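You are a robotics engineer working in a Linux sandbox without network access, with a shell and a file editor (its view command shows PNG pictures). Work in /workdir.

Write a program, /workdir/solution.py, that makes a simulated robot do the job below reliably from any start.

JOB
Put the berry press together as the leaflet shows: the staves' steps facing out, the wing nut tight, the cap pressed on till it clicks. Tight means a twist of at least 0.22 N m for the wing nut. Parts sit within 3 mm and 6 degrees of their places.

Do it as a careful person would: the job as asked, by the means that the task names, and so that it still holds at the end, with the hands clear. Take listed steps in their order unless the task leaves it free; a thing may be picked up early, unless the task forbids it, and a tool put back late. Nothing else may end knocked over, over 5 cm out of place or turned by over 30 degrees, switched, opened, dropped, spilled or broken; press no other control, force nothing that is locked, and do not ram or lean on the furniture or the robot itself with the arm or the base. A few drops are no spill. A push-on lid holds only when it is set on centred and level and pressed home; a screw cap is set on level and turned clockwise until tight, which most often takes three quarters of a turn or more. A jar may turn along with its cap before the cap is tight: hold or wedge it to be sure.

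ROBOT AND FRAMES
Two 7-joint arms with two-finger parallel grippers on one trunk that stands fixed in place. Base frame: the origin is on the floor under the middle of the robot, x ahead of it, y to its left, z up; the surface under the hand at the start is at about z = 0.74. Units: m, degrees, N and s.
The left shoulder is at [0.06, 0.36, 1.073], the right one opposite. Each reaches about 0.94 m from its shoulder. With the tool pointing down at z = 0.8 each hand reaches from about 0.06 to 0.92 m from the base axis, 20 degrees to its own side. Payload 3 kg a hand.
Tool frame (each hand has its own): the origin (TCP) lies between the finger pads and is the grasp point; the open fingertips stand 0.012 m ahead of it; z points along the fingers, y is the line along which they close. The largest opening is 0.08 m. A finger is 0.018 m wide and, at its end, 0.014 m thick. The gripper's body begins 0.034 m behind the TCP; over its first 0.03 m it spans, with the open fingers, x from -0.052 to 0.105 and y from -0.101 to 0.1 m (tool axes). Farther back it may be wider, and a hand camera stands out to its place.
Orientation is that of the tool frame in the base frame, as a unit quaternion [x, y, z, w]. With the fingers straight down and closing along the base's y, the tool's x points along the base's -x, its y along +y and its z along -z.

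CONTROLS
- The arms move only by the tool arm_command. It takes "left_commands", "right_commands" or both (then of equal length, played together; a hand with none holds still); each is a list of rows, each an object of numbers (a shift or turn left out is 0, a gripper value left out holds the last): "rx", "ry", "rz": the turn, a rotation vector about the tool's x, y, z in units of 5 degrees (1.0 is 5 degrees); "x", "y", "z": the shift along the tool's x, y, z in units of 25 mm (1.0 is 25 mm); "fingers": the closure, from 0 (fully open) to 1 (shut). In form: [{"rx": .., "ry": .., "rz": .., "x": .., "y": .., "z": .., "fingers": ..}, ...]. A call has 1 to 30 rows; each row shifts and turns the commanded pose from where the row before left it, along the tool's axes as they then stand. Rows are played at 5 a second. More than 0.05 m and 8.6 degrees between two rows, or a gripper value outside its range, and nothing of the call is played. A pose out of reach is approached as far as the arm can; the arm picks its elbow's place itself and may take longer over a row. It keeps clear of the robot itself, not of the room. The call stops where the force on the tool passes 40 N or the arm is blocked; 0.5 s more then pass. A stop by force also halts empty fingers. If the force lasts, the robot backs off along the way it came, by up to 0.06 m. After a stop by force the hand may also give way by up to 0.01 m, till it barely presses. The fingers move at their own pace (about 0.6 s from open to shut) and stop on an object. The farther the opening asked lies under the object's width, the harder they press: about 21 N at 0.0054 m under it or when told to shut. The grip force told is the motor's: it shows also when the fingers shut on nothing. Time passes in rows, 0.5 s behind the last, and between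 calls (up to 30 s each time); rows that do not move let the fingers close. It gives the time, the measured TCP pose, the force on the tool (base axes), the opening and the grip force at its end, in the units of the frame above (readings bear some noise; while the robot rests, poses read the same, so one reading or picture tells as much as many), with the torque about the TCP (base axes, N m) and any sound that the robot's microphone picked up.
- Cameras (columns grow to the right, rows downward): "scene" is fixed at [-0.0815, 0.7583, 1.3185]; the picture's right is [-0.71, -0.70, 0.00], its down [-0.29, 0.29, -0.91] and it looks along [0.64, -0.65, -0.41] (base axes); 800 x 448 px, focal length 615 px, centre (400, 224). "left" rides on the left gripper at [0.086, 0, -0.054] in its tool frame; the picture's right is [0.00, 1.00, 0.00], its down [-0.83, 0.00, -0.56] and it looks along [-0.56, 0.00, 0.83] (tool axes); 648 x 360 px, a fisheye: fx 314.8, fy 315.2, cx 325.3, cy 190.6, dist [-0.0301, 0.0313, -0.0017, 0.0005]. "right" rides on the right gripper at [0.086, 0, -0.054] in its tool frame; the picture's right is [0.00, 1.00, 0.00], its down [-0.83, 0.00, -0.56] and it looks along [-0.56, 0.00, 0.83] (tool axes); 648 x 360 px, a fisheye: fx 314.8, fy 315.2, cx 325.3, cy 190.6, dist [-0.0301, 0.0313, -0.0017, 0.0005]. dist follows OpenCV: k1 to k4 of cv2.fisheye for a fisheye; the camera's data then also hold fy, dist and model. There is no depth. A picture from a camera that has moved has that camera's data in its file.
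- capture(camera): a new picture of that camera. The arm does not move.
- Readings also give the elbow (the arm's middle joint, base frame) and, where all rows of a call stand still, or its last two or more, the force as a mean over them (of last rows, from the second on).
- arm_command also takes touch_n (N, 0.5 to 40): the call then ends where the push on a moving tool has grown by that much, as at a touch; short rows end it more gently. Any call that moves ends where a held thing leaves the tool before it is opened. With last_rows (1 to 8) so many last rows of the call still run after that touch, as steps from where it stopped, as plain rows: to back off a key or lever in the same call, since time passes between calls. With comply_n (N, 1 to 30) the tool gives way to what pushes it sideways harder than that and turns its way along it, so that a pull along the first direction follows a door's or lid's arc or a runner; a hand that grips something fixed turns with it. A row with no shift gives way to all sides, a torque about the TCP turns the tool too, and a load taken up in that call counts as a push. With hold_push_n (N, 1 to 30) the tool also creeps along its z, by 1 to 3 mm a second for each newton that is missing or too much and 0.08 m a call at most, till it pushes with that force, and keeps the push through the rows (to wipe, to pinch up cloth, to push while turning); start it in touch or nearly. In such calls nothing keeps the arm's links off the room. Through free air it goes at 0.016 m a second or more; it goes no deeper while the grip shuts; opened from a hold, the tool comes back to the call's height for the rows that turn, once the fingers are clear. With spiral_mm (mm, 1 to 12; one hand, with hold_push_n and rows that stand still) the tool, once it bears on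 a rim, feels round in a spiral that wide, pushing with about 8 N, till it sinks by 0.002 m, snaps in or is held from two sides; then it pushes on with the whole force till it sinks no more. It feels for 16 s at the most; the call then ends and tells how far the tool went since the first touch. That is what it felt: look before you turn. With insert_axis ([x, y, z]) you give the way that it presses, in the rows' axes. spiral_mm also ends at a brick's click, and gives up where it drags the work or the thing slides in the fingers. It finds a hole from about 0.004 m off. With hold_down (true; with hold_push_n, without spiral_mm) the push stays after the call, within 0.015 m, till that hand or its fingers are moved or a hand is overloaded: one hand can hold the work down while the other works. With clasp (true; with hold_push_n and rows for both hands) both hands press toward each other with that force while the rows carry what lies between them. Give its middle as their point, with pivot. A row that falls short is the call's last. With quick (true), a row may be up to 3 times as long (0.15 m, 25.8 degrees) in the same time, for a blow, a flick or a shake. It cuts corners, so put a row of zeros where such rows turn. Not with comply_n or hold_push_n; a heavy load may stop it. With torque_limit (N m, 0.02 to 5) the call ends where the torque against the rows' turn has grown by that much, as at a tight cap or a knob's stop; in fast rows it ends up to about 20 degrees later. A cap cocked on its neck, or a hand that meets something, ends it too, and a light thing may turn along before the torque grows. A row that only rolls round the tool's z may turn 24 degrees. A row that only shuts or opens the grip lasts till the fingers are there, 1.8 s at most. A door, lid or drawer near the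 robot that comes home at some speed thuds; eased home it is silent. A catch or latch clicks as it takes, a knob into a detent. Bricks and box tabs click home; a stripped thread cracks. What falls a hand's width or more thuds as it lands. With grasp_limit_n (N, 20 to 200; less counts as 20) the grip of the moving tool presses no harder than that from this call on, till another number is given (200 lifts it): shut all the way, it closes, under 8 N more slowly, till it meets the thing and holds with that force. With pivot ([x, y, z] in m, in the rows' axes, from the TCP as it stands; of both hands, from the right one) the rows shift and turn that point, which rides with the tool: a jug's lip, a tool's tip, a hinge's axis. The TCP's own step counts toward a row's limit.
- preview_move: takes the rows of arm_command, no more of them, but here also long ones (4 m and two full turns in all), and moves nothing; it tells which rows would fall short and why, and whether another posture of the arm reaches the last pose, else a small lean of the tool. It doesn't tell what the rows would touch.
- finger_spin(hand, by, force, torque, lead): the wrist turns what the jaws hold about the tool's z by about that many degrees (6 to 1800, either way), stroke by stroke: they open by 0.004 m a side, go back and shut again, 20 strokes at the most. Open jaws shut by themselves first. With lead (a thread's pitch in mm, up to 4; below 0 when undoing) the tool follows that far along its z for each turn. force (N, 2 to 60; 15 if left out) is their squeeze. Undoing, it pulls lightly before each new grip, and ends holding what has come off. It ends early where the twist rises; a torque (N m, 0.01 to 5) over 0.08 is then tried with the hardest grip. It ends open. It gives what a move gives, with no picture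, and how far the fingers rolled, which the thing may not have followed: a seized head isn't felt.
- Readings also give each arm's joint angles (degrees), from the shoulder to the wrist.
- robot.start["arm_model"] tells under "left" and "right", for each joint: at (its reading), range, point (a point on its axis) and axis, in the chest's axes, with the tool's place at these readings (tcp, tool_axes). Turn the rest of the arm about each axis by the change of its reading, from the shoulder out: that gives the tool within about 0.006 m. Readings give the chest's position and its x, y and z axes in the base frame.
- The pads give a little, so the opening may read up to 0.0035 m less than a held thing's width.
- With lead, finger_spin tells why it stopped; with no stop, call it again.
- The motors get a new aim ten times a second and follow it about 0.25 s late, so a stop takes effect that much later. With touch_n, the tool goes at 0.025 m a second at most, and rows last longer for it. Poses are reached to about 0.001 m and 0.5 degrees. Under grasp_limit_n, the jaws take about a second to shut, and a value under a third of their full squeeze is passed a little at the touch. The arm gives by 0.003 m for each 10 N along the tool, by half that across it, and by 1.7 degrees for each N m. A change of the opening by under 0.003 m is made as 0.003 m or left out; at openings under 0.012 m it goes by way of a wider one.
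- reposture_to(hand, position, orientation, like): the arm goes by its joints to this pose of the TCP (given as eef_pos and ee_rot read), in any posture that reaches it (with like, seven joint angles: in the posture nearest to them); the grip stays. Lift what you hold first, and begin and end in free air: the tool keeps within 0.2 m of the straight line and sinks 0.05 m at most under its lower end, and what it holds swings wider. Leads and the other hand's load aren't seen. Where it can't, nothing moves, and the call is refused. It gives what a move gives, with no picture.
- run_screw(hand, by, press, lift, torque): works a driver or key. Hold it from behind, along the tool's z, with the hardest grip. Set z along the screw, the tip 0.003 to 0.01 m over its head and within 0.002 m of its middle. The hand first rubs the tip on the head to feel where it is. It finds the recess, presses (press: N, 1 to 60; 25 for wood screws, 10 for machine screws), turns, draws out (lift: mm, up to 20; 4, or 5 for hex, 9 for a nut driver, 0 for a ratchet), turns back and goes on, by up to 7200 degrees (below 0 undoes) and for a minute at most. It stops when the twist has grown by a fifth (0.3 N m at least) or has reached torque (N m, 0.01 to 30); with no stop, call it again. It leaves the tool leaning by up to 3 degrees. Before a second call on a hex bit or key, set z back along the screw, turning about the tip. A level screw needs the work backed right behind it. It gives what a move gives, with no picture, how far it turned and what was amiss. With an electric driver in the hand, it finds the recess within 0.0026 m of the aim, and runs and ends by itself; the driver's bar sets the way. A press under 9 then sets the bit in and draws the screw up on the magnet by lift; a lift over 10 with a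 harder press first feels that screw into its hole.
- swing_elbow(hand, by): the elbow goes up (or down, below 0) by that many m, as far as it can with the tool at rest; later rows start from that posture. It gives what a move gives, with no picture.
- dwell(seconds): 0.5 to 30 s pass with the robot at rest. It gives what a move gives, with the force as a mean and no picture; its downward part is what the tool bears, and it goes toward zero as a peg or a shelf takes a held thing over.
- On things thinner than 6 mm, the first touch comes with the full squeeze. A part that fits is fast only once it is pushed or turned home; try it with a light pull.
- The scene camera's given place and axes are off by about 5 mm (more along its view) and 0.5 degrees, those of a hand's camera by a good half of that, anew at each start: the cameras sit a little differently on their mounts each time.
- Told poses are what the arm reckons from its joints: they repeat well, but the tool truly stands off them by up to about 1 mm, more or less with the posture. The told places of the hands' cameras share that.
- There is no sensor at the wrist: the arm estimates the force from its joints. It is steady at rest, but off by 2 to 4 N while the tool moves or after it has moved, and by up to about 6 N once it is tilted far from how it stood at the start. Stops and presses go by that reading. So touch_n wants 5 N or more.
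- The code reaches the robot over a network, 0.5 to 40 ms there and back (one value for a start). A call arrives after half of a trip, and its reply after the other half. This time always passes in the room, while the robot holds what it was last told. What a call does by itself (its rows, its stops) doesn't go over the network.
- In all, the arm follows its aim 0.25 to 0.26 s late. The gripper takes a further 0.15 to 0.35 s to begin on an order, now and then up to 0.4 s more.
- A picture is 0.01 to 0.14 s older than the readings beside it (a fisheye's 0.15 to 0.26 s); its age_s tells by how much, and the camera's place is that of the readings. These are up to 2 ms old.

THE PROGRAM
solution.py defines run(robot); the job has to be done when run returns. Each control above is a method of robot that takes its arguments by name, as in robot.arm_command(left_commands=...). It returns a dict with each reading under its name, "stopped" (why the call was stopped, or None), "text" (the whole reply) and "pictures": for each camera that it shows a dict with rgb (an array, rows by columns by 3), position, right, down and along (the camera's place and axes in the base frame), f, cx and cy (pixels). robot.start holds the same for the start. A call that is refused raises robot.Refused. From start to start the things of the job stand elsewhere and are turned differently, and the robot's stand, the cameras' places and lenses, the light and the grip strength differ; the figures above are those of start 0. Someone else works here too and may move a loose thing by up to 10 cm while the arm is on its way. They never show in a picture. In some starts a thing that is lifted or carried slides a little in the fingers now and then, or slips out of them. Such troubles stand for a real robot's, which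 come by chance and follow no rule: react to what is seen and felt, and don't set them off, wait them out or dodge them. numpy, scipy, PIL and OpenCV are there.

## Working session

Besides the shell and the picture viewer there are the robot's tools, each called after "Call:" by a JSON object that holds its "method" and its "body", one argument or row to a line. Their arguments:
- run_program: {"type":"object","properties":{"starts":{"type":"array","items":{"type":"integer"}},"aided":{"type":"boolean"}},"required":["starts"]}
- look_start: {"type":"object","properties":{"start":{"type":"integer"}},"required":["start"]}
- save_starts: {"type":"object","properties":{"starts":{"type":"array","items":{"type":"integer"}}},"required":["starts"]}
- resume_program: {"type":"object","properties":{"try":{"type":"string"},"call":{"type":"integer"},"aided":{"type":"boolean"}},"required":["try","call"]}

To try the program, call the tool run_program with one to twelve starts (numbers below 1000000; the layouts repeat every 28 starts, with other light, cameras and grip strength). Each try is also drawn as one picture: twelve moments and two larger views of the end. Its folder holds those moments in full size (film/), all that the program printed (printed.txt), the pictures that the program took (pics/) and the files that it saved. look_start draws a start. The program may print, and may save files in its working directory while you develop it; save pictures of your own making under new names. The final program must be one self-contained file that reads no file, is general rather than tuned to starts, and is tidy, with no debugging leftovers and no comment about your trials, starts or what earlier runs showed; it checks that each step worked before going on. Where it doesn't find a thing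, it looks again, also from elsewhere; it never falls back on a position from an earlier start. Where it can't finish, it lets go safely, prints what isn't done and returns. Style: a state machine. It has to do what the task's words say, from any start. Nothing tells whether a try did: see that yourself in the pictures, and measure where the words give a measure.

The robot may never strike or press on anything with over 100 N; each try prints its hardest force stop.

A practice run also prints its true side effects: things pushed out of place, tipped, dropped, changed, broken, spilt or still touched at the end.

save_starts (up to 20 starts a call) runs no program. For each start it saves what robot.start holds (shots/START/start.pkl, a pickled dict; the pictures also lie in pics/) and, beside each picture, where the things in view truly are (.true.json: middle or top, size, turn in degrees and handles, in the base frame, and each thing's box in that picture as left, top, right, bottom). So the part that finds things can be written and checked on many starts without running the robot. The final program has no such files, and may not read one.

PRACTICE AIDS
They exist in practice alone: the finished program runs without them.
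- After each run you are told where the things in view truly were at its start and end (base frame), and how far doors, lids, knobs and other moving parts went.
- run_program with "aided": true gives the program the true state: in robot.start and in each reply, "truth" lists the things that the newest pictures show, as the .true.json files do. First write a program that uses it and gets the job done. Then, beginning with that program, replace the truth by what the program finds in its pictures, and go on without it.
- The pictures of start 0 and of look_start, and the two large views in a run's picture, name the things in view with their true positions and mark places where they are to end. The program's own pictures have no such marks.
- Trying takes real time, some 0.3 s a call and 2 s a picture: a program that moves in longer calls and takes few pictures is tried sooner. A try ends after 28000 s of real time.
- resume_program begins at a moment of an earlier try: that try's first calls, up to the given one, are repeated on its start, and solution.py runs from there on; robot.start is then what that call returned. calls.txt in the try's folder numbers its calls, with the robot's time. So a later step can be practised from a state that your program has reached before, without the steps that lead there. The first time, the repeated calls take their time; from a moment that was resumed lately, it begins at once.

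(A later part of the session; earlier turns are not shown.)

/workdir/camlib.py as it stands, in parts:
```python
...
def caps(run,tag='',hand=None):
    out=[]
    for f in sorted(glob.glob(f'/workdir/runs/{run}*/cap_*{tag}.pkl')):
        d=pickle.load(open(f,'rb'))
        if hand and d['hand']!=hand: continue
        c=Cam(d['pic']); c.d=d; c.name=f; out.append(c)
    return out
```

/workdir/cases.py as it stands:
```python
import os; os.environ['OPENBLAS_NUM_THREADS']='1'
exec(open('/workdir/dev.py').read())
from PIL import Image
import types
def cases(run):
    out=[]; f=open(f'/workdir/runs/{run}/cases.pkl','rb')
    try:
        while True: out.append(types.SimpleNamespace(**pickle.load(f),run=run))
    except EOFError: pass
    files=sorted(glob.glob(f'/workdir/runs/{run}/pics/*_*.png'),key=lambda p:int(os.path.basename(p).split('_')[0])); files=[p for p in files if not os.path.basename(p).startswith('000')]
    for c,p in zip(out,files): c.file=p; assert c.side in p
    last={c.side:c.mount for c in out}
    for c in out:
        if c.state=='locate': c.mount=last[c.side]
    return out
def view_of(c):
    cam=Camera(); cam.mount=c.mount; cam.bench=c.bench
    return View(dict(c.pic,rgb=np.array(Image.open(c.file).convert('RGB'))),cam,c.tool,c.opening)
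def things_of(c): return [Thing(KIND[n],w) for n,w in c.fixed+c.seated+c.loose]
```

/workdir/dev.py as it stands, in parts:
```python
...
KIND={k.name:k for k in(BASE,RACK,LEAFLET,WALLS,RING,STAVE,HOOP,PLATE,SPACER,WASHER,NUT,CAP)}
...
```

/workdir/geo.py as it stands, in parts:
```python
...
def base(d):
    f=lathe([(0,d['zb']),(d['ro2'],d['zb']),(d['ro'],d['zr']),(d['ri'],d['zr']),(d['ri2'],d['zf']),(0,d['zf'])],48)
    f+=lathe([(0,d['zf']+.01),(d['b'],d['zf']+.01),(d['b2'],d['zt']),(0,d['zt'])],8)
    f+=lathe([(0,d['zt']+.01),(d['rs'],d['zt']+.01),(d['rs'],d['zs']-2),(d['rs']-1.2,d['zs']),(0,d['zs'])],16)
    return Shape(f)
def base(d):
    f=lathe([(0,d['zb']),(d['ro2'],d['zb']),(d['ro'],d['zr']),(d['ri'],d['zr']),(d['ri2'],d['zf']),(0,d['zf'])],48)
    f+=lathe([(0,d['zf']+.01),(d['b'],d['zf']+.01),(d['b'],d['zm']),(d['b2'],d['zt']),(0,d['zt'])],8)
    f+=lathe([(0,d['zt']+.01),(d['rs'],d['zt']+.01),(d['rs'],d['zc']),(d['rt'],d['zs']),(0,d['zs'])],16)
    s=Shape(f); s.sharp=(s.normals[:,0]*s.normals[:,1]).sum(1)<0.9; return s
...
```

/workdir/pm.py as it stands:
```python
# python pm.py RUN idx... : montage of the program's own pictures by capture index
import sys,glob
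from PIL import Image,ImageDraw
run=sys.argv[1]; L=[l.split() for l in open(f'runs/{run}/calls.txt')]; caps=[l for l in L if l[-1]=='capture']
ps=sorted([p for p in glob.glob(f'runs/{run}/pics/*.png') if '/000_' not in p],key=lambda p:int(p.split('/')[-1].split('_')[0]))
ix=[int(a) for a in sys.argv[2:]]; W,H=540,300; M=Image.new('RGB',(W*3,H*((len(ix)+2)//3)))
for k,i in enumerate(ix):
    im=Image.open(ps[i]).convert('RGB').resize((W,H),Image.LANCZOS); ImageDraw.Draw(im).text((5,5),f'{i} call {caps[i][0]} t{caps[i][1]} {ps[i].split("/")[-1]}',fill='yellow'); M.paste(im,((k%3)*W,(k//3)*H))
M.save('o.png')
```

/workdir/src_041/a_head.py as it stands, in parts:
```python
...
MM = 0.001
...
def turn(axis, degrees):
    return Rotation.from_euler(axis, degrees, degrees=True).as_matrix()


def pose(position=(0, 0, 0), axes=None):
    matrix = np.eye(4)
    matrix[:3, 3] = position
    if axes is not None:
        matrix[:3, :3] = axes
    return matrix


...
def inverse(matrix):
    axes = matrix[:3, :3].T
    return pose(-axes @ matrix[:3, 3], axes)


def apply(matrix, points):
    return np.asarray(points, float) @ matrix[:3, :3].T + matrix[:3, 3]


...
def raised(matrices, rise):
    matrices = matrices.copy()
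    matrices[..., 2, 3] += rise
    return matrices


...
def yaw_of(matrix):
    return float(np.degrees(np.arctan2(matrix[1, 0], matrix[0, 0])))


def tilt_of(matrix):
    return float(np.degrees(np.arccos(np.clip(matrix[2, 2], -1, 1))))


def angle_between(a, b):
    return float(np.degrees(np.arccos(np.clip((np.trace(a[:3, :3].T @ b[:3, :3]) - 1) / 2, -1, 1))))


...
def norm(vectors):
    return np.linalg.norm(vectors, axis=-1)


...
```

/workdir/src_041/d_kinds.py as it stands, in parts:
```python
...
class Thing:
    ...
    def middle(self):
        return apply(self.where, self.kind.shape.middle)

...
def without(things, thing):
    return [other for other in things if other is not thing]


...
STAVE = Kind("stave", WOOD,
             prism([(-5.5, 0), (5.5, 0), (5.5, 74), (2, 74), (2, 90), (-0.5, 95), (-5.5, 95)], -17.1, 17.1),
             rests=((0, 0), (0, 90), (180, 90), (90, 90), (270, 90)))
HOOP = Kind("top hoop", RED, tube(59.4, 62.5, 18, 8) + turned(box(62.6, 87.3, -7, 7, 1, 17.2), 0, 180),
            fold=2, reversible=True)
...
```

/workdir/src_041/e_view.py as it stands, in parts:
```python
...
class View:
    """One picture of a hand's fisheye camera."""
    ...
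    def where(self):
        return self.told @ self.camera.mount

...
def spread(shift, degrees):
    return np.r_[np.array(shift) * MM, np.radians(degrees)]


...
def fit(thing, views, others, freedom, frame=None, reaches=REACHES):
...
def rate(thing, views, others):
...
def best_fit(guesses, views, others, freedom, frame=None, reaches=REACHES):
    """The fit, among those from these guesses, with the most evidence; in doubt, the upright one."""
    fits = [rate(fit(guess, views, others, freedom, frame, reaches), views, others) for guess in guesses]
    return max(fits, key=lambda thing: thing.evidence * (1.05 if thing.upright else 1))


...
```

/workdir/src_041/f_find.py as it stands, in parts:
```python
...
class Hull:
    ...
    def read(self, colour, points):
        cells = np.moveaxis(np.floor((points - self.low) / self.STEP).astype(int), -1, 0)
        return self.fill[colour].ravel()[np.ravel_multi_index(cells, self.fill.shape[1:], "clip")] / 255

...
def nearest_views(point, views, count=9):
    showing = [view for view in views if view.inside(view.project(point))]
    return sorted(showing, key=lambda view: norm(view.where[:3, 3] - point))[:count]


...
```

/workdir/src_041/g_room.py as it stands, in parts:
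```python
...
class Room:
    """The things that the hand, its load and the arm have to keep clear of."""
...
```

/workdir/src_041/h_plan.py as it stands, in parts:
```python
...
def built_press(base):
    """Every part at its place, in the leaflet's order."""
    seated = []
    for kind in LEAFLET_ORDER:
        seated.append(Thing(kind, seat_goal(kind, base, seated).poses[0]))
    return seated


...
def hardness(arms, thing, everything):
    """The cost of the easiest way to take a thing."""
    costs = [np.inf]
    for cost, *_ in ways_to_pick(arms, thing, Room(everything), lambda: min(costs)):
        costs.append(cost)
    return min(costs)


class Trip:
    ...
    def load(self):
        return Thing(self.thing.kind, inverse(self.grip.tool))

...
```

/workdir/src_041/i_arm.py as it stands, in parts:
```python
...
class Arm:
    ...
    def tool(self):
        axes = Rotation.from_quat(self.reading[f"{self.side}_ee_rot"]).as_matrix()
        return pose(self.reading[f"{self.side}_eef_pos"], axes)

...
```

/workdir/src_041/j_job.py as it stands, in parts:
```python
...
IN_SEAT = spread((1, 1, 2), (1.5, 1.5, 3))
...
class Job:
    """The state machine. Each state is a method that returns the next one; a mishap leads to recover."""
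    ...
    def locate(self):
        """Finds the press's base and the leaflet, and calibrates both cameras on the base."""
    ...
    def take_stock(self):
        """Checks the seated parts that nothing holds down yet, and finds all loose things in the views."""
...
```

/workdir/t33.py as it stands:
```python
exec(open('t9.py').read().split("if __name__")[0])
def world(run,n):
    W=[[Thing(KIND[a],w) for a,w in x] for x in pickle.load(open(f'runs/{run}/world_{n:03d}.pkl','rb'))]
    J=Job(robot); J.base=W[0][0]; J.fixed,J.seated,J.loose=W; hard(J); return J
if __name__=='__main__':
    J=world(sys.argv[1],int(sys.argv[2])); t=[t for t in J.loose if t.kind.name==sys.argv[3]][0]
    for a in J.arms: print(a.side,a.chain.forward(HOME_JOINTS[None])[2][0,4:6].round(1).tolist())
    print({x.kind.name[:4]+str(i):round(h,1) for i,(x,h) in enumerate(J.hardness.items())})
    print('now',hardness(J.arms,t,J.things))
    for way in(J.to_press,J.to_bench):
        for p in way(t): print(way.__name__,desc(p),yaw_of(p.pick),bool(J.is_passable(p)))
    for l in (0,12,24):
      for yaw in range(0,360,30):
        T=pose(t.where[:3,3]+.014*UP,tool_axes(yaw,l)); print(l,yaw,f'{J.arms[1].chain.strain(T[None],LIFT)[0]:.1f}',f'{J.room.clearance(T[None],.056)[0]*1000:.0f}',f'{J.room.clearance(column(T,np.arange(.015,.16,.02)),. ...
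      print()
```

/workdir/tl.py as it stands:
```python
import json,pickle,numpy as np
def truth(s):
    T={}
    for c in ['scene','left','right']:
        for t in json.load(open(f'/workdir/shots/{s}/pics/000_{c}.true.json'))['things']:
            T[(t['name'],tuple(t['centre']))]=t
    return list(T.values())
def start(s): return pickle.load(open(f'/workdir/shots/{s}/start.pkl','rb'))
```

```bash
cd /workdir; cp final_041.py solution.py; ls runs | tail -4; cat runs/041_start215/pics/004_left.json; sed -n 13,62p src/e_view.py; sed -n 205,242p src/e_view.py; cat dev.py
```

```text
041_start217
041_start218
041_start219
043_start215
{"position": [0.4238, 0.4405, 1.1082], "right": [-0.0001, 1.0, -0.0], "down": [0.912, 0.0001, 0.4102], "along": [0.4102, -0.0, -0.912], "f": 314.8, "cx": 325.3, "cy": 190.6, "fy": 315.2, "dist": [-0.0301, 0.0313, -0.0017, 0.0005], "model": "fisheye", "age_s": 0.196}class Camera:
    """What is learnt about a hand's camera: how it truly sits on its mount, and how it sees the bench's colour."""

    def __init__(self):
        self.mount = np.eye(4)
        self.bench = None


class View:
    """One picture of a hand's fisheye camera."""

    COARSE = 4

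    def __init__(self, picture, camera, tool, opening):
        axes = np.array([picture["right"], picture["down"], picture["along"]]).T
        self.told = pose(picture["position"], Rotation.from_matrix(axes).as_matrix())
        self.focal, self.centre = np.array([picture["f"], picture["fy"]]), np.array([picture["cx"], picture["cy"]])
        self.lens = [*picture["dist"][::-1], 1.0]
        self.camera, self.tool, self.opening = camera, tool, opening
        self.fingers = each_finger(FINGER, tool, opening)
        rgb = np.asarray(picture["rgb"], np.float32)
        self.size = np.array(rgb.shape[1::-1])
        logs = np.log(cv2.GaussianBlur(rgb, (0, 0), 0.8) + 10)
        tones = np.stack([logs[..., 0] - logs[..., 1], logs[..., 1] - logs[..., 2], logs[..., 1]], -1)
        bench = self.bench_tone(tones)
        self.image = cv2.GaussianBlur(rgb, (0, 0), 0.5) * float(140 / np.exp(bench[2]))
        self.colours = self.classify(tones - bench, rgb[..., 0] > 248)

    @property
    def where(self):
        return self.told @ self.camera.mount

    def project(self, points, where=None):
        local = apply(inverse(self.where if where is None else where), points)
        aside = np.hypot(local[..., 0], local[..., 1]) + 1e-12
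        angle = np.minimum(np.arctan2(aside, local[..., 2]), 1.5)
        bent = angle * np.polyval(self.lens, angle ** 2)
        return local[..., :2] * (bent / aside)[..., None] * self.focal + self.centre

    def coarse_rays(self):
        """The ray through the middle of each block of pixels."""
        grid = np.meshgrid(*(np.arange(self.COARSE // 2, n, self.COARSE) for n in self.size))
        flat = (np.stack(grid, -1).reshape(-1, 2) - self.centre) / self.focal
        angle = bent = norm(flat)
        for _ in range(5):
            angle = bent / np.polyval(self.lens, angle ** 2)
        return np.column_stack([unit(flat) * np.sin(angle)[:, None], np.cos(angle)]) @ self.where[:3, :3].T

    def inside(self, pixels, margin=5):
        in_frame = ((pixels > margin) & (pixels < self.size - margin - 1)).all(-1)
        for outline in lines:
            outline.measure(moved(values), reach)
        values = improve(errors, values, reach / 4)
    return Thing(thing.kind, moved(values))


def rate(thing, views, others):
    """Notes on the thing how much of it shows, what share of that the views bear out, and how much evidence it is."""
    points, normals = apply(thing.where, thing.kind.skin), thing.kind.skin_normals @ thing.where[:3, :3].T
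    tints, matches = [], []
    thing.shown = thing.agreement = thing.evidence = 0.0
    for outline in outlines(thing, views, others):
        view = outline.view
        front = points[(unit(view.where[:3, 3] - points) * normals).sum(1) > 0.3]
        seen = front[view.sees(front, [thing, *others, *view.fingers])]
        if len(seen):
            outline.measure(thing.where, 2.5)
            matches.append(outline.matches())
            tints.append(sample(view.colours[thing.kind.colour], view.project(seen)).ravel() / 255)
            thing.shown = max(thing.shown, len(seen) / len(front))
            thing.evidence += outline.spacing * (matches[-1] - 0.3).sum()
    if matches:
        tint = min(1.0, np.concatenate(tints).mean() / 0.7)
        thing.agreement, thing.evidence = np.concatenate(matches).mean() * tint, thing.evidence * tint
    return thing


def best_fit(guesses, views, others, freedom, frame=None, reaches=REACHES):
    """The fit, among those from these guesses, with the most evidence; in doubt, the upright one."""
    fits = [rate(fit(guess, views, others, freedom, frame, reaches), views, others) for guess in guesses]
    return max(fits, key=lambda thing: thing.evidence * (1.05 if thing.upright else 1))


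def unless_beaten(expected, rival):
    """The expected fit, unless the rival agrees better and has clearly more evidence."""
    beaten = rival.agreement > expected.agreement and rival.evidence > 1.25 * max(expected.evidence, 0) + 15
    return rival if beaten else expected

import glob,pickle,time,sys
for _f in sorted(glob.glob('/workdir/src/*.py')): exec(compile(open(_f).read(),_f,'exec'))
np.set_printoptions(suppress=True,precision=2,linewidth=200)
from mont import mont
def load(run,tag='',cams=None):
    cams=cams or {h:Camera() for h in('left','right')}; V=[]
    for f in sorted(glob.glob(f'/workdir/runs/{run}/cap_*{tag}.pkl')):
        d=pickle.load(open(f,'rb')); h=d['hand']; r=d['r']
        v=View(d['pic'],cams[h],pose(r[h+'_eef_pos'],Rotation.from_quat(r[h+'_ee_rot']).as_matrix()),r[h+'_opening']); v.d=d; v.hand=h; v.name=f; V.append(v)
    return V,cams
PAL=np.array([(128,128,128),(0,0,255),(255,0,0),(255,160,0),(160,0,200),(255,255,0),(0,200,0)],float)
def labels(v): return (np.tensordot(v.colours.astype(np.float32)/255,PAL,(0,0))).clip(0,255).astype(np.uint8)
def draw(v,things,others=(),zoom=1,crop=False,fingers=True):
    im=cv2.resize(v.image.clip(0,255).astype(np.uint8),None,fx=zoom,fy=zoom,interpolation=cv2.INTER_CUBIC); ps=[]
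    for t in things:
        o=Outline(v,t,[x for x in [*things,*others] if x is not t]+(v.fingers if fingers else []))
        if not len(o.points): continue
        p=np.round((v.project(apply(t.where,o.points))+.5)*zoom-.5).astype(int); ps.append(p); im[p[:,1],p[:,0]]=(0,255,255)
        if zoom>1: im[p[:,1]+1,p[:,0]]=im[p[:,1],p[:,0]+1]=(0,255,255)
    if crop and ps:
        p=np.concatenate(ps); lo=np.maximum(p.min(0)-crop,0); hi=p.max(0)+crop; im=im[lo[1]:hi[1],lo[0]:hi[0]]
    return im
NAME={RING:'socket ring',STAVE:'oak stave',HOOP:'top hoop',PLATE:'pressing plate',SPACER:'spacer block',WASHER:'thrust washer',NUT:'wing nut',CAP:'spindle cap'}
def terr(t,T):
    c=[x for x in T if x['name']==NAME[t.kind]]
    if not c: return None
    x=min(c,key=lambda x:norm(np.array(x['centre'])-t.middle)); e=(t.middle-x['centre'])*1000
    dy=wrap(yaw_of(t.where)-x['yaw'],360/t.kind.fold) if t.kind.fold<20 else 0
    return e,dy,tilt_of(t.where)-x['tilt']
KIND={k.name:k for k in(BASE,RACK,LEAFLET,WALLS,RING,STAVE,HOOP,PLATE,SPACER,WASHER,NUT,CAP)}
def world(s):
    V,cams=load(f'022_start{s}'); m,W=pickle.load(open(f'/workdir/world{s}.pkl','rb'))
    for h in cams: cams[h].mount=m[h]
    T=list({(x['name'],tuple(x['centre'])):x for v in V for x in v.d['truth']}.values())
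    return V,[Thing(KIND[n],w) for n,w in W],T
def from_truth(T):
    out=[]; K={v:k for k,v in NAME.items()}
    for x in T:
        k=K[x['name']]; R=turn('z',x['yaw'])
        if x['tilt']>45: R=turn('z',x['yaw'])@(turn('y',90) if x['centre'][2]<.75 else turn('y',90)@turn('z',90))
        out.append(Thing(k,k.resting(R,*x['centre'][:2])))
    return out
```

```bash
cd /workdir; cat > off.py <<'E'
# offline reconstruction of an unaided try from its pictures
import os; os.environ['OPENBLAS_NUM_THREADS']='1'
exec(open('/workdir/t9.py').read().split("if __name__")[0])
import json
from PIL import Image
CAMT=pose((0.086,0,-0.054),Rotation.from_matrix(np.array([[0,1,0],[-.83,0,-.56],[-.56,0,.83]]).T).as_matrix())
def pics(run): return sorted([p for p in glob.glob(f'runs/{run}/pics/*.png') if '/000_' not in p],key=lambda p:int(p.split('/')[-1].split('_')[0]))
def pview(J,p,opening=.08):
    d=json.load(open(p[:-4]+'.json')); d['rgb']=np.array(Image.open(p).convert('RGB')); arm=[a for a in J.arms if a.side in p][0]
    told=pose(d['position'],Rotation.from_matrix(np.array([d['right'],d['down'],d['along']]).T).as_matrix())
    return View(d,arm.camera,told@inverse(CAMT),opening)
def located(run):
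    f=f'runs/{run}/located.pkl'; J=Job(robot)
    if not os.path.exists(f):
        P=iter(pics(run)); J.look_from=lambda arm,poses:[pview(J,next(P)) for _ in poses]
        J.locate(); J.take_stock(); S=lambda x:[(t.kind.name,t.where) for t in x]
        pickle.dump((S(J.fixed),S(J.loose),{a.side:(a.camera.mount,a.camera.bench) for a in J.arms}),open(f,'wb'))
    F,L,C=pickle.load(open(f,'rb')); J.fixed,J.loose=[[Thing(KIND[a],w) for a,w in x] for x in(F,L)]; J.base=J.fixed[0]
    for a in J.arms: a.camera.mount,a.camera.bench=C[a.side]
    return J
def show(T): return ' '.join(f'{t.kind.name[:4]}{(t.middle*1000).round().astype(int)}t{tilt_of(t.where):.0f}a{t.agreement:.2f}' for t in T)
E
cat > t42.py <<'E'
exec(open('off.py').read())
run='041_start215'; J=located(run); P=pics(run); print(J.base.where[:3,3],yaw_of(J.base.where))
B=built_press(J.base); J.seated=[B[0]]+[t for t in B[1:9] if norm(t.middle[:2]-(.641,.011))>.01]
for a in (80,103,121):
    J.views=[pview(J,p) for p in P[a:a+18]]
    try: J.take_stock()
    except Mishap as m: print(m)
    print(a,len(J.seated),show([t for t in J.loose if t.kind is STAVE]),[round(h,1) for t,h in J.hardness.items() if t.kind is STAVE])
    print('  ',[ (lambda s:f'{s.agreement:.2f}/{norm(s.middle-t.middle)*1000:.1f}/{angle_between(s.where,t.where):.1f}')(best_fit([t],nearest_views(t.middle,J.views,5),without(J.things,t),IN_SEAT)) for t in J.seated])
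    pickle.dump([[(t.kind.name,t.where) for t in x] for x in(J.fixed,J.seated,J.loose)],open(f'runs/{run}/world_{a:03d}.pkl','wb'))
E
time python t42.py; python3 pm.py 041_start215 98 99 100 196 197 198
```

```text
[0.68 0.05 0.74] 0.2675760008349274
80 7 stav[719  10 826]t3a0.48 stav[701  38 823]t37a0.56 [np.float64(5.5), inf]
   ['0.31/1.7/0.9', '0.65/0.7/0.7', '0.54/1.0/0.6', '0.51/1.6/1.4', '0.58/0.6/0.5', '0.54/0.8/0.4', '0.49/3.1/1.6']
103 8 stav[701  37 824]t39a0.56 [inf]
   ['0.30/2.4/0.7', '0.66/0.9/0.5', '0.58/1.3/1.0', '0.52/1.2/1.4', '0.60/0.8/0.4', '0.56/0.8/0.7', '0.52/1.5/2.1', '0.49/5.4/1.1']
121 8 stav[701  38 824]t39a0.55 [inf]
   ['0.27/1.9/1.0', '0.66/1.1/0.3', '0.51/1.2/1.4', '0.56/1.8/0.6', '0.63/1.2/0.3', '0.62/0.4/0.2', '0.45/1.1/1.7', '0.40/5.1/0.5']
real	2m24.664s
user	2m22.610s
sys	0m0.966s
```

View /workdir/o.png

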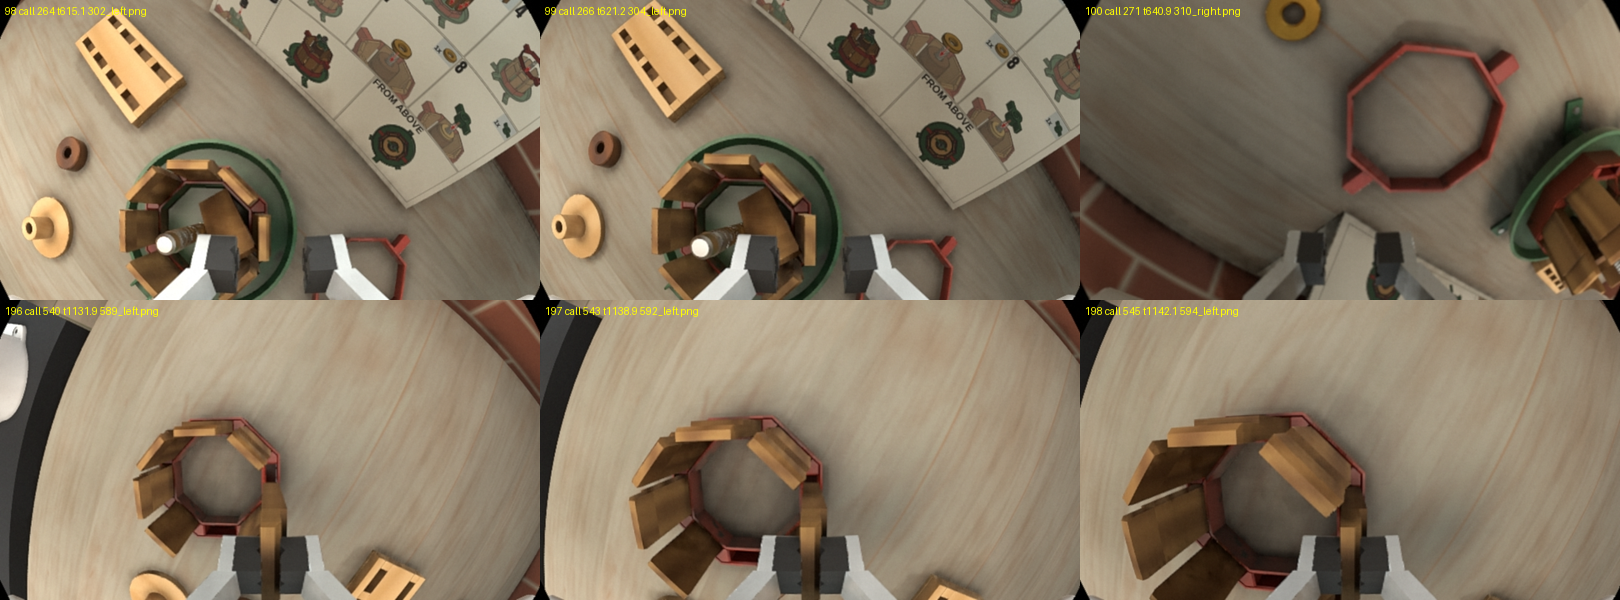

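```bash
cd /workdir; python - <<'E'
import glob,re,numpy as np
rows=[]
for f in sorted(glob.glob('runs/0[23]*/log.txt')):
    L=open(f).read().splitlines(); base=None; kind=None
    for i,l in enumerate(L):
        m=re.search(r'locate #\d+ t[\d.]+ \[([^\]]*)\]',l)
        if m: base=np.array(m.group(1).split(),float)
        m=re.match(r'choose #\d+ t[\d.]+ (\D+)\[',l)
        if m: kind=m.group(1).strip()
        if 'FAILED Slip' in l and 'sabotage' not in l and base is not None:
            m=re.search(r'\[([^\]]*)\]',L[i-1])
            try: p=np.array(m.group(1).split(),float)
            except Exception: continue
            rows.append(f"{f[5:17]} {l.split()[0][:5]} {kind[:12]} r{np.hypot(*(p-base)[:2]):.0f}")
print(len(rows)); print(' | '.join(rows))
E
cat > t43.py <<'E'
exec(open('t33.py').read().rsplit("if __name__",1)[0])
J=world('041_start215',103); t=[t for t in J.loose if t.kind is STAVE][0]
print(apply(inverse(J.base.where),apply(t.where,np.array([(0,0,0),(0,0,.095)])))*1000,t.where[:3,:3])
S=J.seated[1:]; ang=lambda s:round(yaw_of(s.where))
for s in S: print(ang(s),round(Room([s]).tree.query(apply(t.where,STAVE.cloud))[0].min()*1000),round(hardness(J.arms,s,J.things),1),end=' | ')
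print()
for k in (1,2,3):
    out=[]
    for c in itertools.combinations(S,k):
        h=hardness(J.arms,t,[x for x in J.things if x not in c])
        if h<np.inf: out.append(f'{[ang(s) for s in c]}:{h:.1f}')
    print(k,out[:14],flush=True)
    if len(out)>2: break
print('none',hardness(J.arms,t,[x for x in J.things if x not in S]))
E
time python t43.py
```

```text
39
024_start38/ carry stave r265 | 024_start50/ carry stave r185 | 027_start35/ carry stave r343 | 027_start35/ carry stave STAGE r357 | 028_start43/ carry socket ring r287 | 028_start43/ carry stave r134 | 028_start43/ carry stave r265 | 028_start43/ carry pressing pla r393 | 028_start48/ carry stave r61 | 028_start48/ carry spacer r193 | 028_start51/ carry stave r365 | 028_start51/ carry stave r248 | 029_start53/ carry socket ring r234 | 029_start53/ carry stave r115 | 029_start53/ carry stave r340 | 029_start56/ carry stave r355 | 029_start56/ carry pressing pla r158 | 029_start56/ carry washer r389 | 029_start57/ carry stave STAGE r387 | 029_start57/ carry stave r145 | 029_start57/ carry spacer r384 | 029_start57/ carry washer r352 | 029_start57/ carry wing nut r215 | 029_start62/ carry stave r92 | 029_start62/ carry washer r320 | 029_start62/ carry wing nut r279 | 029_start62/ carry wing nut r277 | 030_start72/ carry stave r243 | 031_start109 carry stave r120 | 031_start109 carry wing nut r422 | 031_start111 carry stave r148 | 031_start111 carry stave r393 | 031_start111 carry stave r197 | 031_start111 carry stave r284 | 031_start111 carry stave r200 | 031_start92/ carry stave r382 | 031_start92/ carry spacer r307 | 032_start115 carry spacer r475 | 032_start115 carry spacer r454
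[[ 28.37  14.68  47.13]
 [ 13.67 -43.36 120.88]] [[-0.19  0.97 -0.15]
 [-0.75 -0.24 -0.61]
 [-0.63 -0.    0.78]]
0 4 4.5 | 45 9 4.5 | 90 27 4.5 | 135 44 4.4 | -180 51 4.2 | -90 6 inf | -45 1 4.4 | 
1 ['[-90]:7.4', '[-45]:2.0']
2 ['[0, -90]:7.4', '[0, -45]:2.0', '[45, -90]:7.4', '[45, -45]:2.0', '[90, -90]:7.4', '[90, -45]:2.0', '[135, -90]:7.4', '[135, -45]:2.0', '[-180, -90]:7.4', '[-180, -45]:2.0', '[-90, -45]:1.0']
none 0.9803773330000854
real	0m51.107s
user	0m47.883s
sys	0m3.014s
```

```bash
cd /workdir; cat > t44.py <<'E'
exec(open('off.py').read())
run=sys.argv[1]; J=located(run); P=pics(run); B=built_press(J.base); L=[l.split() for l in open(f'runs/{run}/calls.txt')]; caps=[l for l in L if l[-1]=='capture']
hoop=B[9]; seen=0
for i,p in enumerate(P):
    if i<50: continue
    d=json.load(open(p[:-4]+'.json'))
    if norm(np.array(d['position'][:2])-hoop.middle[:2])>.2: continue
    v=pview(J,p); O=[*J.fixed,*B[:9]]
    s=best_fit([Thing(HOOP,raised(hoop.where,z*MM)) for z in (0,6,29)],[v],O,IN_SEAT)
    if s.agreement>.45:
        seen+=1; print(i,caps[i][:2],p[-9:-4],(v.tool[:3,3]-hoop.middle)*1000,(s.middle-hoop.middle)*1000,f'{angle_between(s.where,hoop.where):.1f} a{s.agreement:.2f}')
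        if seen>11: break
E
time python t44.py 041_start217; grep -h "seated top hoop" runs/0[23]*/log.txt | sed 's/.*True//; s/true.*//' | head -40 | tr '\n' '|'
```

```text
67 ['201', '468.7'] right [ -1.72 -77.44  51.23] [-1.26  0.31  2.01] 0.1 a0.67
71 ['215', '513.9'] _left [-0.25  0.96 30.13] [-0.67  1.45  1.2 ] 0.5 a0.67
72 ['218', '516.9'] _left [-0.92  0.66 75.34] [-0.81  1.48  1.48] 0.3 a0.74
74 ['225', '540.5'] _left [ -0.7    1.49 109.38] [-0.66  1.86  1.74] 0.4 a0.51
75 ['227', '542.8'] _left [ 0.08  1.84 93.59] [-0.78  1.4   1.32] 0.4 a0.47
76 ['230', '550.2'] _left [-0.23  1.03 30.41] [-0.59  1.43  1.55] 0.4 a0.71
77 ['233', '553.2'] _left [-0.58  1.52 75.39] [-0.51  1.41  0.81] 0.7 a0.74
79 ['239', '575.7'] _left [ -0.48   1.55 108.81] [-1.24  1.36  1.52] 0.5 a0.49
80 ['241', '578.0'] _left [-0.63  1.57 93.84] [-0.85  1.43  1.38] 0.4 a0.51
81 ['243', '584.3'] _left [-0.23  1.37 37.55] [-0.59  1.33  1.34] 0.4 a0.73
82 ['246', '587.3'] _left [ 0.02  1.06 83.15] [-0.74  1.41  1.3 ] 0.4 a0.83
84 ['255', '614.1'] right [-1.   -0.01 98.06] [-1.65  0.59  2.02] 0.1 a0.79
 a0.77 sh0.50 d[-2.1  1.5  0.3] 0.5 e[-1.5  0.7  0.3] dy-1 tilt0/0 | a0.78 sh0.39 d[-1.3  1.1  1.5] 0.3 e[-0.8 -0.6  1.5] dy-0 tilt0/0 | a0.81 sh0.35 d[-1.3 -0.3  0.6] 0.3 e[0.1 1.1 0. ] dy-0 tilt0/0 | a0.82 sh0.29 d[-0.8  0.4  1.5] 0.8 e[1.  0.9 0. ] dy0 tilt0/0 | a0.83 sh0.37 d[-1.5 -0.3 -0.2] 1.1 e[0.8 0.3 0. ] dy-0 tilt0/0 | a0.86 sh0.31 d[ 1.9 -1.8  0.1] 0.9 e[-1.3  2.2  0. ] dy1 tilt0/0 | a0.84 sh0.36 d[-0.1 -0.2  1.5] 0.6 e[0.4 0.6 0. ] dy0 tilt0/0 | a0.83 sh0.29 d[0.9 0.3 1.7] 0.4 e[-0.8  0.   0. ] dy0 tilt0/0 | a0.76 sh0.73 d[ 1.  -0.   1.6] 0.4 e[-0.8  0.   0. ] dy0 tilt0/0 | a0.88 sh0.44 d[0.2 0.6 1.7] 0.2 e[-0.2  0.2  0. ] dy0 tilt0/0 | a0.84 sh0.38 d[ 0.3 -1.8  0.7] 0.2 e[-0.5  1.9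  0. ] dy0 tilt0/0 | a0.65 sh0.83 d[ 0.5 -2.6  2.3] 0.5 e[-0.5  1.9  0. ] dy0 tilt0/0 | a0.71 sh0.73 d[-0.5 -2.2  1.2] 0.4 e[-0.5  1.9  0. ] dy0 tilt0/0 | a0.83 sh0.33 d[-1.9  0.2  0.8] 0.6 e[1.4 1.1 0. ] dy-0 tilt0/0 | a0.67 sh0.72 d[-0.3 -0.7  2. ] 0.8 e[1.4 1.1 0. ] dy-0 tilt0/0 | a0.87 sh0.32 d[1.4 0.1 1.6] 0.4 e[-0.2  1.   0. ] dy0 tilt0/0 | a0.83 sh0.34 d[-0.7  0.9  1.2] 0.8 e[ 0.1 -1.1  0. ] dy-1 tilt0/0 | a0.70 sh0.74 d[-0.5  1.3  0.6] 0.6 e[ 0.1 -1.1  0. ] dy-1 tilt0/0 | a0.85 sh0.30 d[-1.1 -1.6  1.3] 0.5 e[1.2 2.2 0. ] dy-0 tilt0/0 | a0.86 sh0.42 d[-2.2  0.   0.8] 1.9 e[ 1.9 -0.3  0. ] dy-2 tilt0/0 | a0.85 sh0.32 d[-1.  -0.9  0.6] 0.5 e[-0.6  1.6  0. ] dy-0 tilt0/0 | a0.80 sh0.33 d[-1.1  0.5  1.2] 0.4 e[0.2 0.9 0. ] dy0 tilt0/0 | a0.87 sh0.29 d[0.4 0.9 2. ] 0.2 e[ 0.4 -0.1  0. ] dy0 tilt0/0 | a0.69 sh0.69 d[ 0.2 -0.1  1.3] 0.3 e[ 0.4 -0.1  0. ] dy0 tilt0/0 | a0.88 sh0.40 d[1.2 0.8 1.7] 0.3 e[ 0.  -0.4  0. ] dy-0 tilt0/0 | a0.84 sh0.35 d[ 0.9 -0.7  0.9] 0.4 e[-1.4 -0.3  0. ] dy1 tilt0/0 | a0.85 sh0.33 d[-0.3 -1.   1.4] 0.3 e[-0.   1.6  0. ] dy0 tilt0/0 | a0.91 sh0.35 d[-2.3  0.2  0.7] 0.6 e[0.8 0.5 0. ] dy0 tilt0/0 | a0.88 sh0.32 d[ 0.5 -0.4  1.6] 0.5 e[1.  0.4 0. ] dy0 tilt0/0 | a0.81 sh0.31 d[-0.7 -0.6  0.8] 0.3 e[ 0.7 -0.  -0. ] dy0 tilt0/0 | a0.55 sh0.39 d[ 0.3 -0.1  0.5] 0.9 e[ -0.7   3.6 -11. ] dy0 tilt0/11 | a0.84 sh0.33 d[-1.1 -0.4  0.8] 0.2 e[0.8 1.5 0. ] dy-0 tilt0/0 | a0.82 sh0.37 d[ 0.9 -1.5  0.6] 0.4 e[-1.   1.8  0. ] dy0 tilt0/0 | a0.90 sh0.32 d[-1.   0.1  0.6] 0.3 e[ 0.8 -0.5  0. ] dy0 tilt0/0 | a0.89 sh0.32 d[-1.7  1.   1.7] 0.2 e[ 1.1 -0.2  0. ] dy-0 tilt0/0 | a0.71 sh0.63 d[-0.5  1.5  1.4] 0.3 e[ 1.1 -0.2  0. ] dy-0 tilt0/0 | a0.89 sh0.36 d[-0.7 -0.3  0.8] 0.7 e[ 0.3 -0.5  0. ] dy-0 tilt0/0 | a0.84 sh0.29 d[-1.4 -0.4  1.6] 0.8 e[ 0.7 -1.   0. ]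 dy0 tilt0/0 | a0.87 sh0.31 d[1.1 0.2 1.5] 0.6 e[-0.4  0.6  0. ] dy0 tilt0/0 | a0.84 sh0.31 d[ 1.3 -1.   1.6] 0.2 e[-1.3  0.9  0. ] dy0 tilt0/0 |
real	0m39.803s
user	0m39.205s
sys	0m0.405s
```

```bash
cd /workdir; cat > t45.py <<'E'
exec(open('lib.py').read())
for d in sorted(glob.glob('runs/03[012]_*')+glob.glob('runs/029_*')):
    run_=d[5:]
    if not os.path.exists(d+'/cases.pkl'): continue
    A=cases(run_); H=[c for c in A if c.trip and c.trip['kind']=='top hoop' and c.trip['on_press'] and c.state in('insert','let_go','check')]
    if not H or H[-1].state!='check': continue
    base=H[0].fixed[0][1]; tb=np.array([round(base[0,3]*100)/100,round(base[1,3]*20)/20]); F=turn('z',yaw_of(H[-1].tool))[:2,:2]
    T=lambda c:(np.array([x for x in c.truth if x['name']=='top hoop'][0]['centre'][:2])-tb)@F*1000
    try: print(run_[4:],H[0].side[0],f"w{H[0].trip['width']*1000:.0f} l{180-tilt_of(H[-1].tool):.0f} at{((H[-1].tool[:2,3]-tb)@F*1000).round()} base{(base[:2,3]-tb)@F*1000}",' '.join(f'{c.state[:3]}{T(c)}' for c in H[-3:]),len(H))
    except IndexError: pass
E
python t45.py
```

```text
start53 r w14 l0 at[77. -1.] base[-0.6 -0.6] ins[ 1. -1.] let[ 1. -0.] che[ 1. -0.] 3
start54 r w14 l0 at[76. -0.] base[-0.9  0.2] ins[0. 0.] let[0. 0.] che[0. 0.] 3
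start56 r w14 l0 at[76.  1.] base[0.1 1.4] ins[-0.  1.] let[-0.  1.] che[-0.  1.] 3
start57 l w14 l0 at[77. -1.] base[ 0.6 -0. ] ins[ 1. -0.] let[ 1. -0.] che[ 1. -0.] 3
start62 r w14 l0 at[78.  0.] base[ 1.3 -0.4] ins[1. 1.] let[1. 1.] che[1. 1.] 3
start64 r w14 l0 at[77. -0.] base[-0.6 -0.1] ins[1. 0.] let[1. 0.] che[1. 0.] 3
start68 r w14 l0 at[77. -2.] base[-0.5 -0.2] ins[-1. -1.] let[ 0. -1.] che[ 0. -1.] 3
start70 r w14 l0 at[78.  1.] base[0.6 1. ] ins[1. 1.] let[1. 1.] che[1. 0.] 3
start72 r w14 l0 at[78. -1.] base[ 1.  -0.3] ins[ 1. -0.] let[ 1. -0.] che[ 1. -1.] 3
start77 r w14 l0 at[77.  0.] base[0.4 0.3] ins[2. 1.] let[2. 1.] che[4. 1.] 3
start80 r w14 l0 at[77.  0.] base[-0.5  0.8] ins[0. 0.] let[1. 0.] che[1. 0.] 3
start83 r w14 l0 at[77. -0.] base[0.2 0. ] ins[2. 1.] let[2. 1.] che[2. 1.] 3
start103 l w14 l0 at[76.  0.] base[-0.5 -0.8] ins[0. 0.] let[0. 0.] che[0. 0.] 3
start109 r w14 l0 at[77. -1.] base[-0.8  0.1] ins[-2. -1.] let[-2. -0.] che[-1. -1.] 3
start111 r w14 l2 at[78. -1.] base[ 0.4 -0.7] ins[-0. -1.] let[0. 0.] che[-0. -1.] 3
start85 l w14 l0 at[76.  1.] base[-1.  -0.7] ins[-1. -1.] let[-1.  0.] che[0. 0.] 3
start92 r w14 l0 at[77.  1.] base[0.4 0.6] ins[1. 0.] let[1. 1.] che[1. 1.] 3
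start96 r w14 l0 at[76.  0.] base[ 0.1 -1.3] ins[1. 0.] let[1. 0.] che[1. 0.] 3
start114 r w14 l0 at[77. -2.] base[-0.1  0. ] ins[ 1. -1.] let[ 1. -1.] che[ 1. -1.] 3
start115 r w14 l0 at[77. -1.] base[ 0.3 -0.4] ins[1. 0.] let[1. 0.] che[1. 0.] 3
start116 r w14 l0 at[77.  1.] base[ 0.8 -0.2] ins[-0.  1.] let[1. 1.] che[1. 0.] 3
start117 r w14 l0 at[77.  0.] base[-0.2  0.9] ins[1. 1.] let[1. 1.] che[1. 0.] 3
start119 r w14 l0 at[78. -0.] base[-0.2  0.5] ins[2. 0.] let[2. 0.] che[2. 0.] 3
```

```bash
cd /workdir; sed -n 164,204p src/e_view.py; sed -n 244,270p src/e_view.py; cat > t46.py <<'E'
exec(open('off.py').read())
run='041_start217'; J=located(run); P=pics(run); B=built_press(J.base); print(J.base.where[:3,3]*1000)
FLAT=spread((3,3,0),(0,0,3))
for i in (67,71,72,76,77,84):
    v=pview(J,P[i]); O=B[:9]+([B[10]] if i>70 else [])
    h=fit(B[9],[v],[J.base,*O],FLAT); b=rate(fit(J.base,[v],[h,*O],FLAT,reaches=(4,2.5,1.5,1.5)),[v],[h,*O]); r=rate(fit(B[0],[v],[h,J.base,*O[1:]],FLAT,reaches=(4,2.5,1.5,1.5)),[v],[h,J.base,*O[1:]])
    print(i,P[i][-9:-4],'hoop',(h.middle-B[9].middle)[:2]*1000,'base',(b.middle-J.base.middle)[:2]*1000,f'{b.agreement:.2f} {b.evidence:.0f}','ring',(r.middle-B[0].middle)[:2]*1000,f'{r.agreement:.2f} {r.evidence:.0f}')
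E
python t46.py; python pm.py 041_start217 64 65 67
```

```text
def improve(errors, guess, scale):
    """Robust Gauss-Newton steps on parameters given in units of their expected spread."""
    now = errors(guess)
    slopes = np.column_stack([(errors(guess + 0.01 * k) - now) / 0.01 for k in np.eye(len(guess))])
    change = np.zeros(len(guess))
    for _ in range(4):
        weighted = slopes.T / (1 + ((now + slopes @ change) / scale) ** 2) / (2 * scale) ** 2
        change = -np.linalg.solve(weighted @ slopes + np.eye(len(guess)), weighted @ now + guess)
    return guess + change


def spread(shift, degrees):
    return np.r_[np.array(shift) * MM, np.radians(degrees)]


ON_BENCH = spread((8, 8, 0), (0, 0, 20))
ANYHOW = spread((6, 6, 6), (12, 12, 12))
REACHES = (6, 4, 2.5, 1.5)


def fit(thing, views, others, freedom, frame=None, reaches=REACHES):
    """The thing, moved till its edges match the views. Freedom is its likely error, in the frame or at its middle."""
    frame = pose(thing.middle) if frame is None else frame
    shows_yaw = thing.kind.fold <= 8 or not thing.upright
    free, local = np.flatnonzero(freedom[:6 if shows_yaw else 5]), inverse(frame) @ thing.where

    def moved(values):
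        six = np.zeros(6)
        six[free] = values[1:] * freedom[free]
        return frame @ twist(six) @ local

    def errors(values):
        where = moved(values)
        return np.concatenate([outline.errors(where, swell=0.4 * values[0]) for outline in lines])

    values = np.zeros(1 + len(free))
    for count, reach in enumerate(reaches):
        if count % 2 == 0:
            lines = outlines(Thing(thing.kind, moved(values)), views, others)
        if not lines:
            break
def calibrate(camera, base, views):
    """Sets the camera's mount from its views of the base and of its own finger pads; returns the base as it sees it."""
    freedom = np.r_[spread((3, 3, 3), (0.4, 0.4, 0.4)), spread((5, 5, 1), (0, 0, 3))]
    first_mount, pads = camera.mount, each_finger(PAD, views[0].tool, views[0].opening)

    def poses(values):
        return first_mount @ twist((values * freedom)[:6]), base.where @ twist((values * freedom)[6:])

    def errors(values):
        mount, where = poses(values)
        return np.concatenate([line.errors(where, line.view.told @ mount) for line in lines]
                              + [line.errors(pad.where, line.view.told @ mount) for line, pad in zip(pad_lines, pads)])

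    values = np.zeros(12)
    for reach in (10, 7, 5, 3, 2, 2, 1.5):
        camera.mount, where = poses(values)
        lines = outlines(Thing(BASE, where), views, [])
        pad_lines = [Outline(views[0], pad, []) for pad in pads]
        for line in lines:
            line.measure(where, reach)
        for line, pad in zip(pad_lines, pads):
            line.measure(pad.where, 2.5 * reach)
            line.weights *= line.points[:, 1] > 3 * MM  # the gripping face is grooved
        values = improve(errors, values, reach / 4)
    camera.mount, where = poses(values)
    return Thing(BASE, where)

[679.77   0.59 740.  ]
67 right hoop [-1.36  2.  ] base [-0.24  0.08] 0.68 649 ring [-0.4   0.89] 0.35 172
71 _left hoop [-0.6   1.39] base [0.26 0.34] 0.64 469 ring [ 0.05 -0.88] 0.01 1
72 _left hoop [-0.64  0.98] base [0.09 0.24] 0.75 658 ring [-0.04  0.01] 0.56 230
76 _left hoop [-0.32  1.29] base [0.36 0.43] 0.66 520 ring [ 0.42 -0.75] 0.10 39
77 _left hoop [-0.6   1.36] base [0.16 0.43] 0.73 635 ring [0.02 0.08] 0.30 93
84 right hoop [-1.61  0.89] base [-0.53  0.02] 0.66 503 ring [0.01 0.92] 0.19 58
```

View /workdir/o.png

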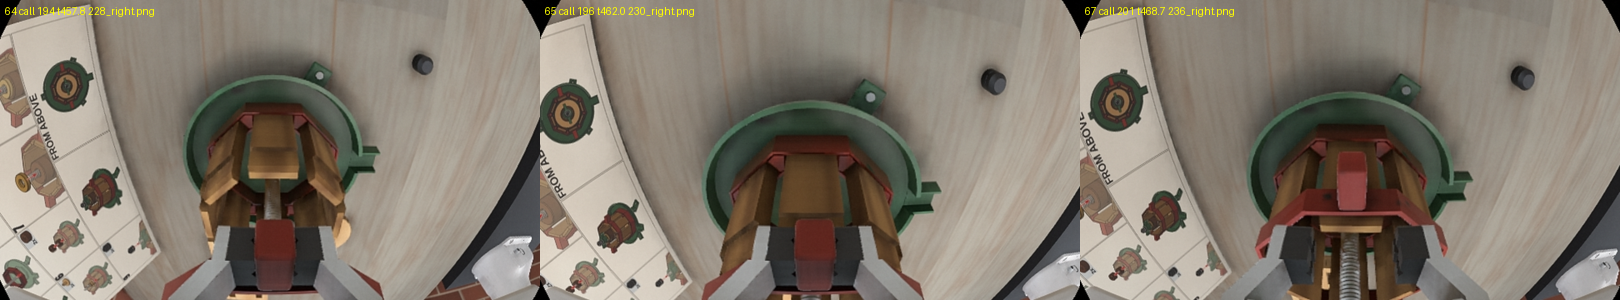

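```bash
cd /workdir; cat > t46.py <<'E'
exec(open('off.py').read())
run='041_start217'; J=located(run); P=pics(run); B=built_press(J.base); print(len(P))
FLAT=spread((3,3,0),(0,0,3)); last=0
for i in range(85,len(P)):
    d=json.load(open(P[i][:-4]+'.json')); off=(np.array(d['position'])-B[9].middle)*1000
    if norm(off[:2])>110 or i-last<5: continue
    last=i; v=pview(J,P[i]); O=B[:9]+B[10:13]
    h=rate(fit(B[9],[v],[J.base,*O],FLAT),[v],[J.base,*O]); b=fit(J.base,[v],[h,*O],FLAT,reaches=(4,2.5,1.5,1.5))
    print(i,P[i][-9:-4],off.round(),'hoop',(h.middle-B[9].middle)[:2]*1000,f'{h.agreement:.2f}','base',(b.middle-J.base.middle)[:2]*1000)
E
python t46.py
```

```text
171
85 right [-44. -75. 135.] hoop [-1.96  0.85] 0.51 base [-1.02 -0.29]
148 _left [-49.  86.  66.] hoop [-1.1   2.82] 0.82 base [-0.08  0.31]
153 _left [ 84.  24. 105.] hoop [-0.39  2.79] 0.55 base [0.75 0.36]
158 _left [ 84.  23. 102.] hoop [-0.21  2.73] 0.63 base [ 0.6  -0.06]
163 _left [85. 23. 98.] hoop [-0.19  2.86] 0.68 base [0.6 0.1]
168 right [-44. -75. 136.] hoop [-1.59  2.3 ] 0.47 base [-0.74 -0.4 ]
```

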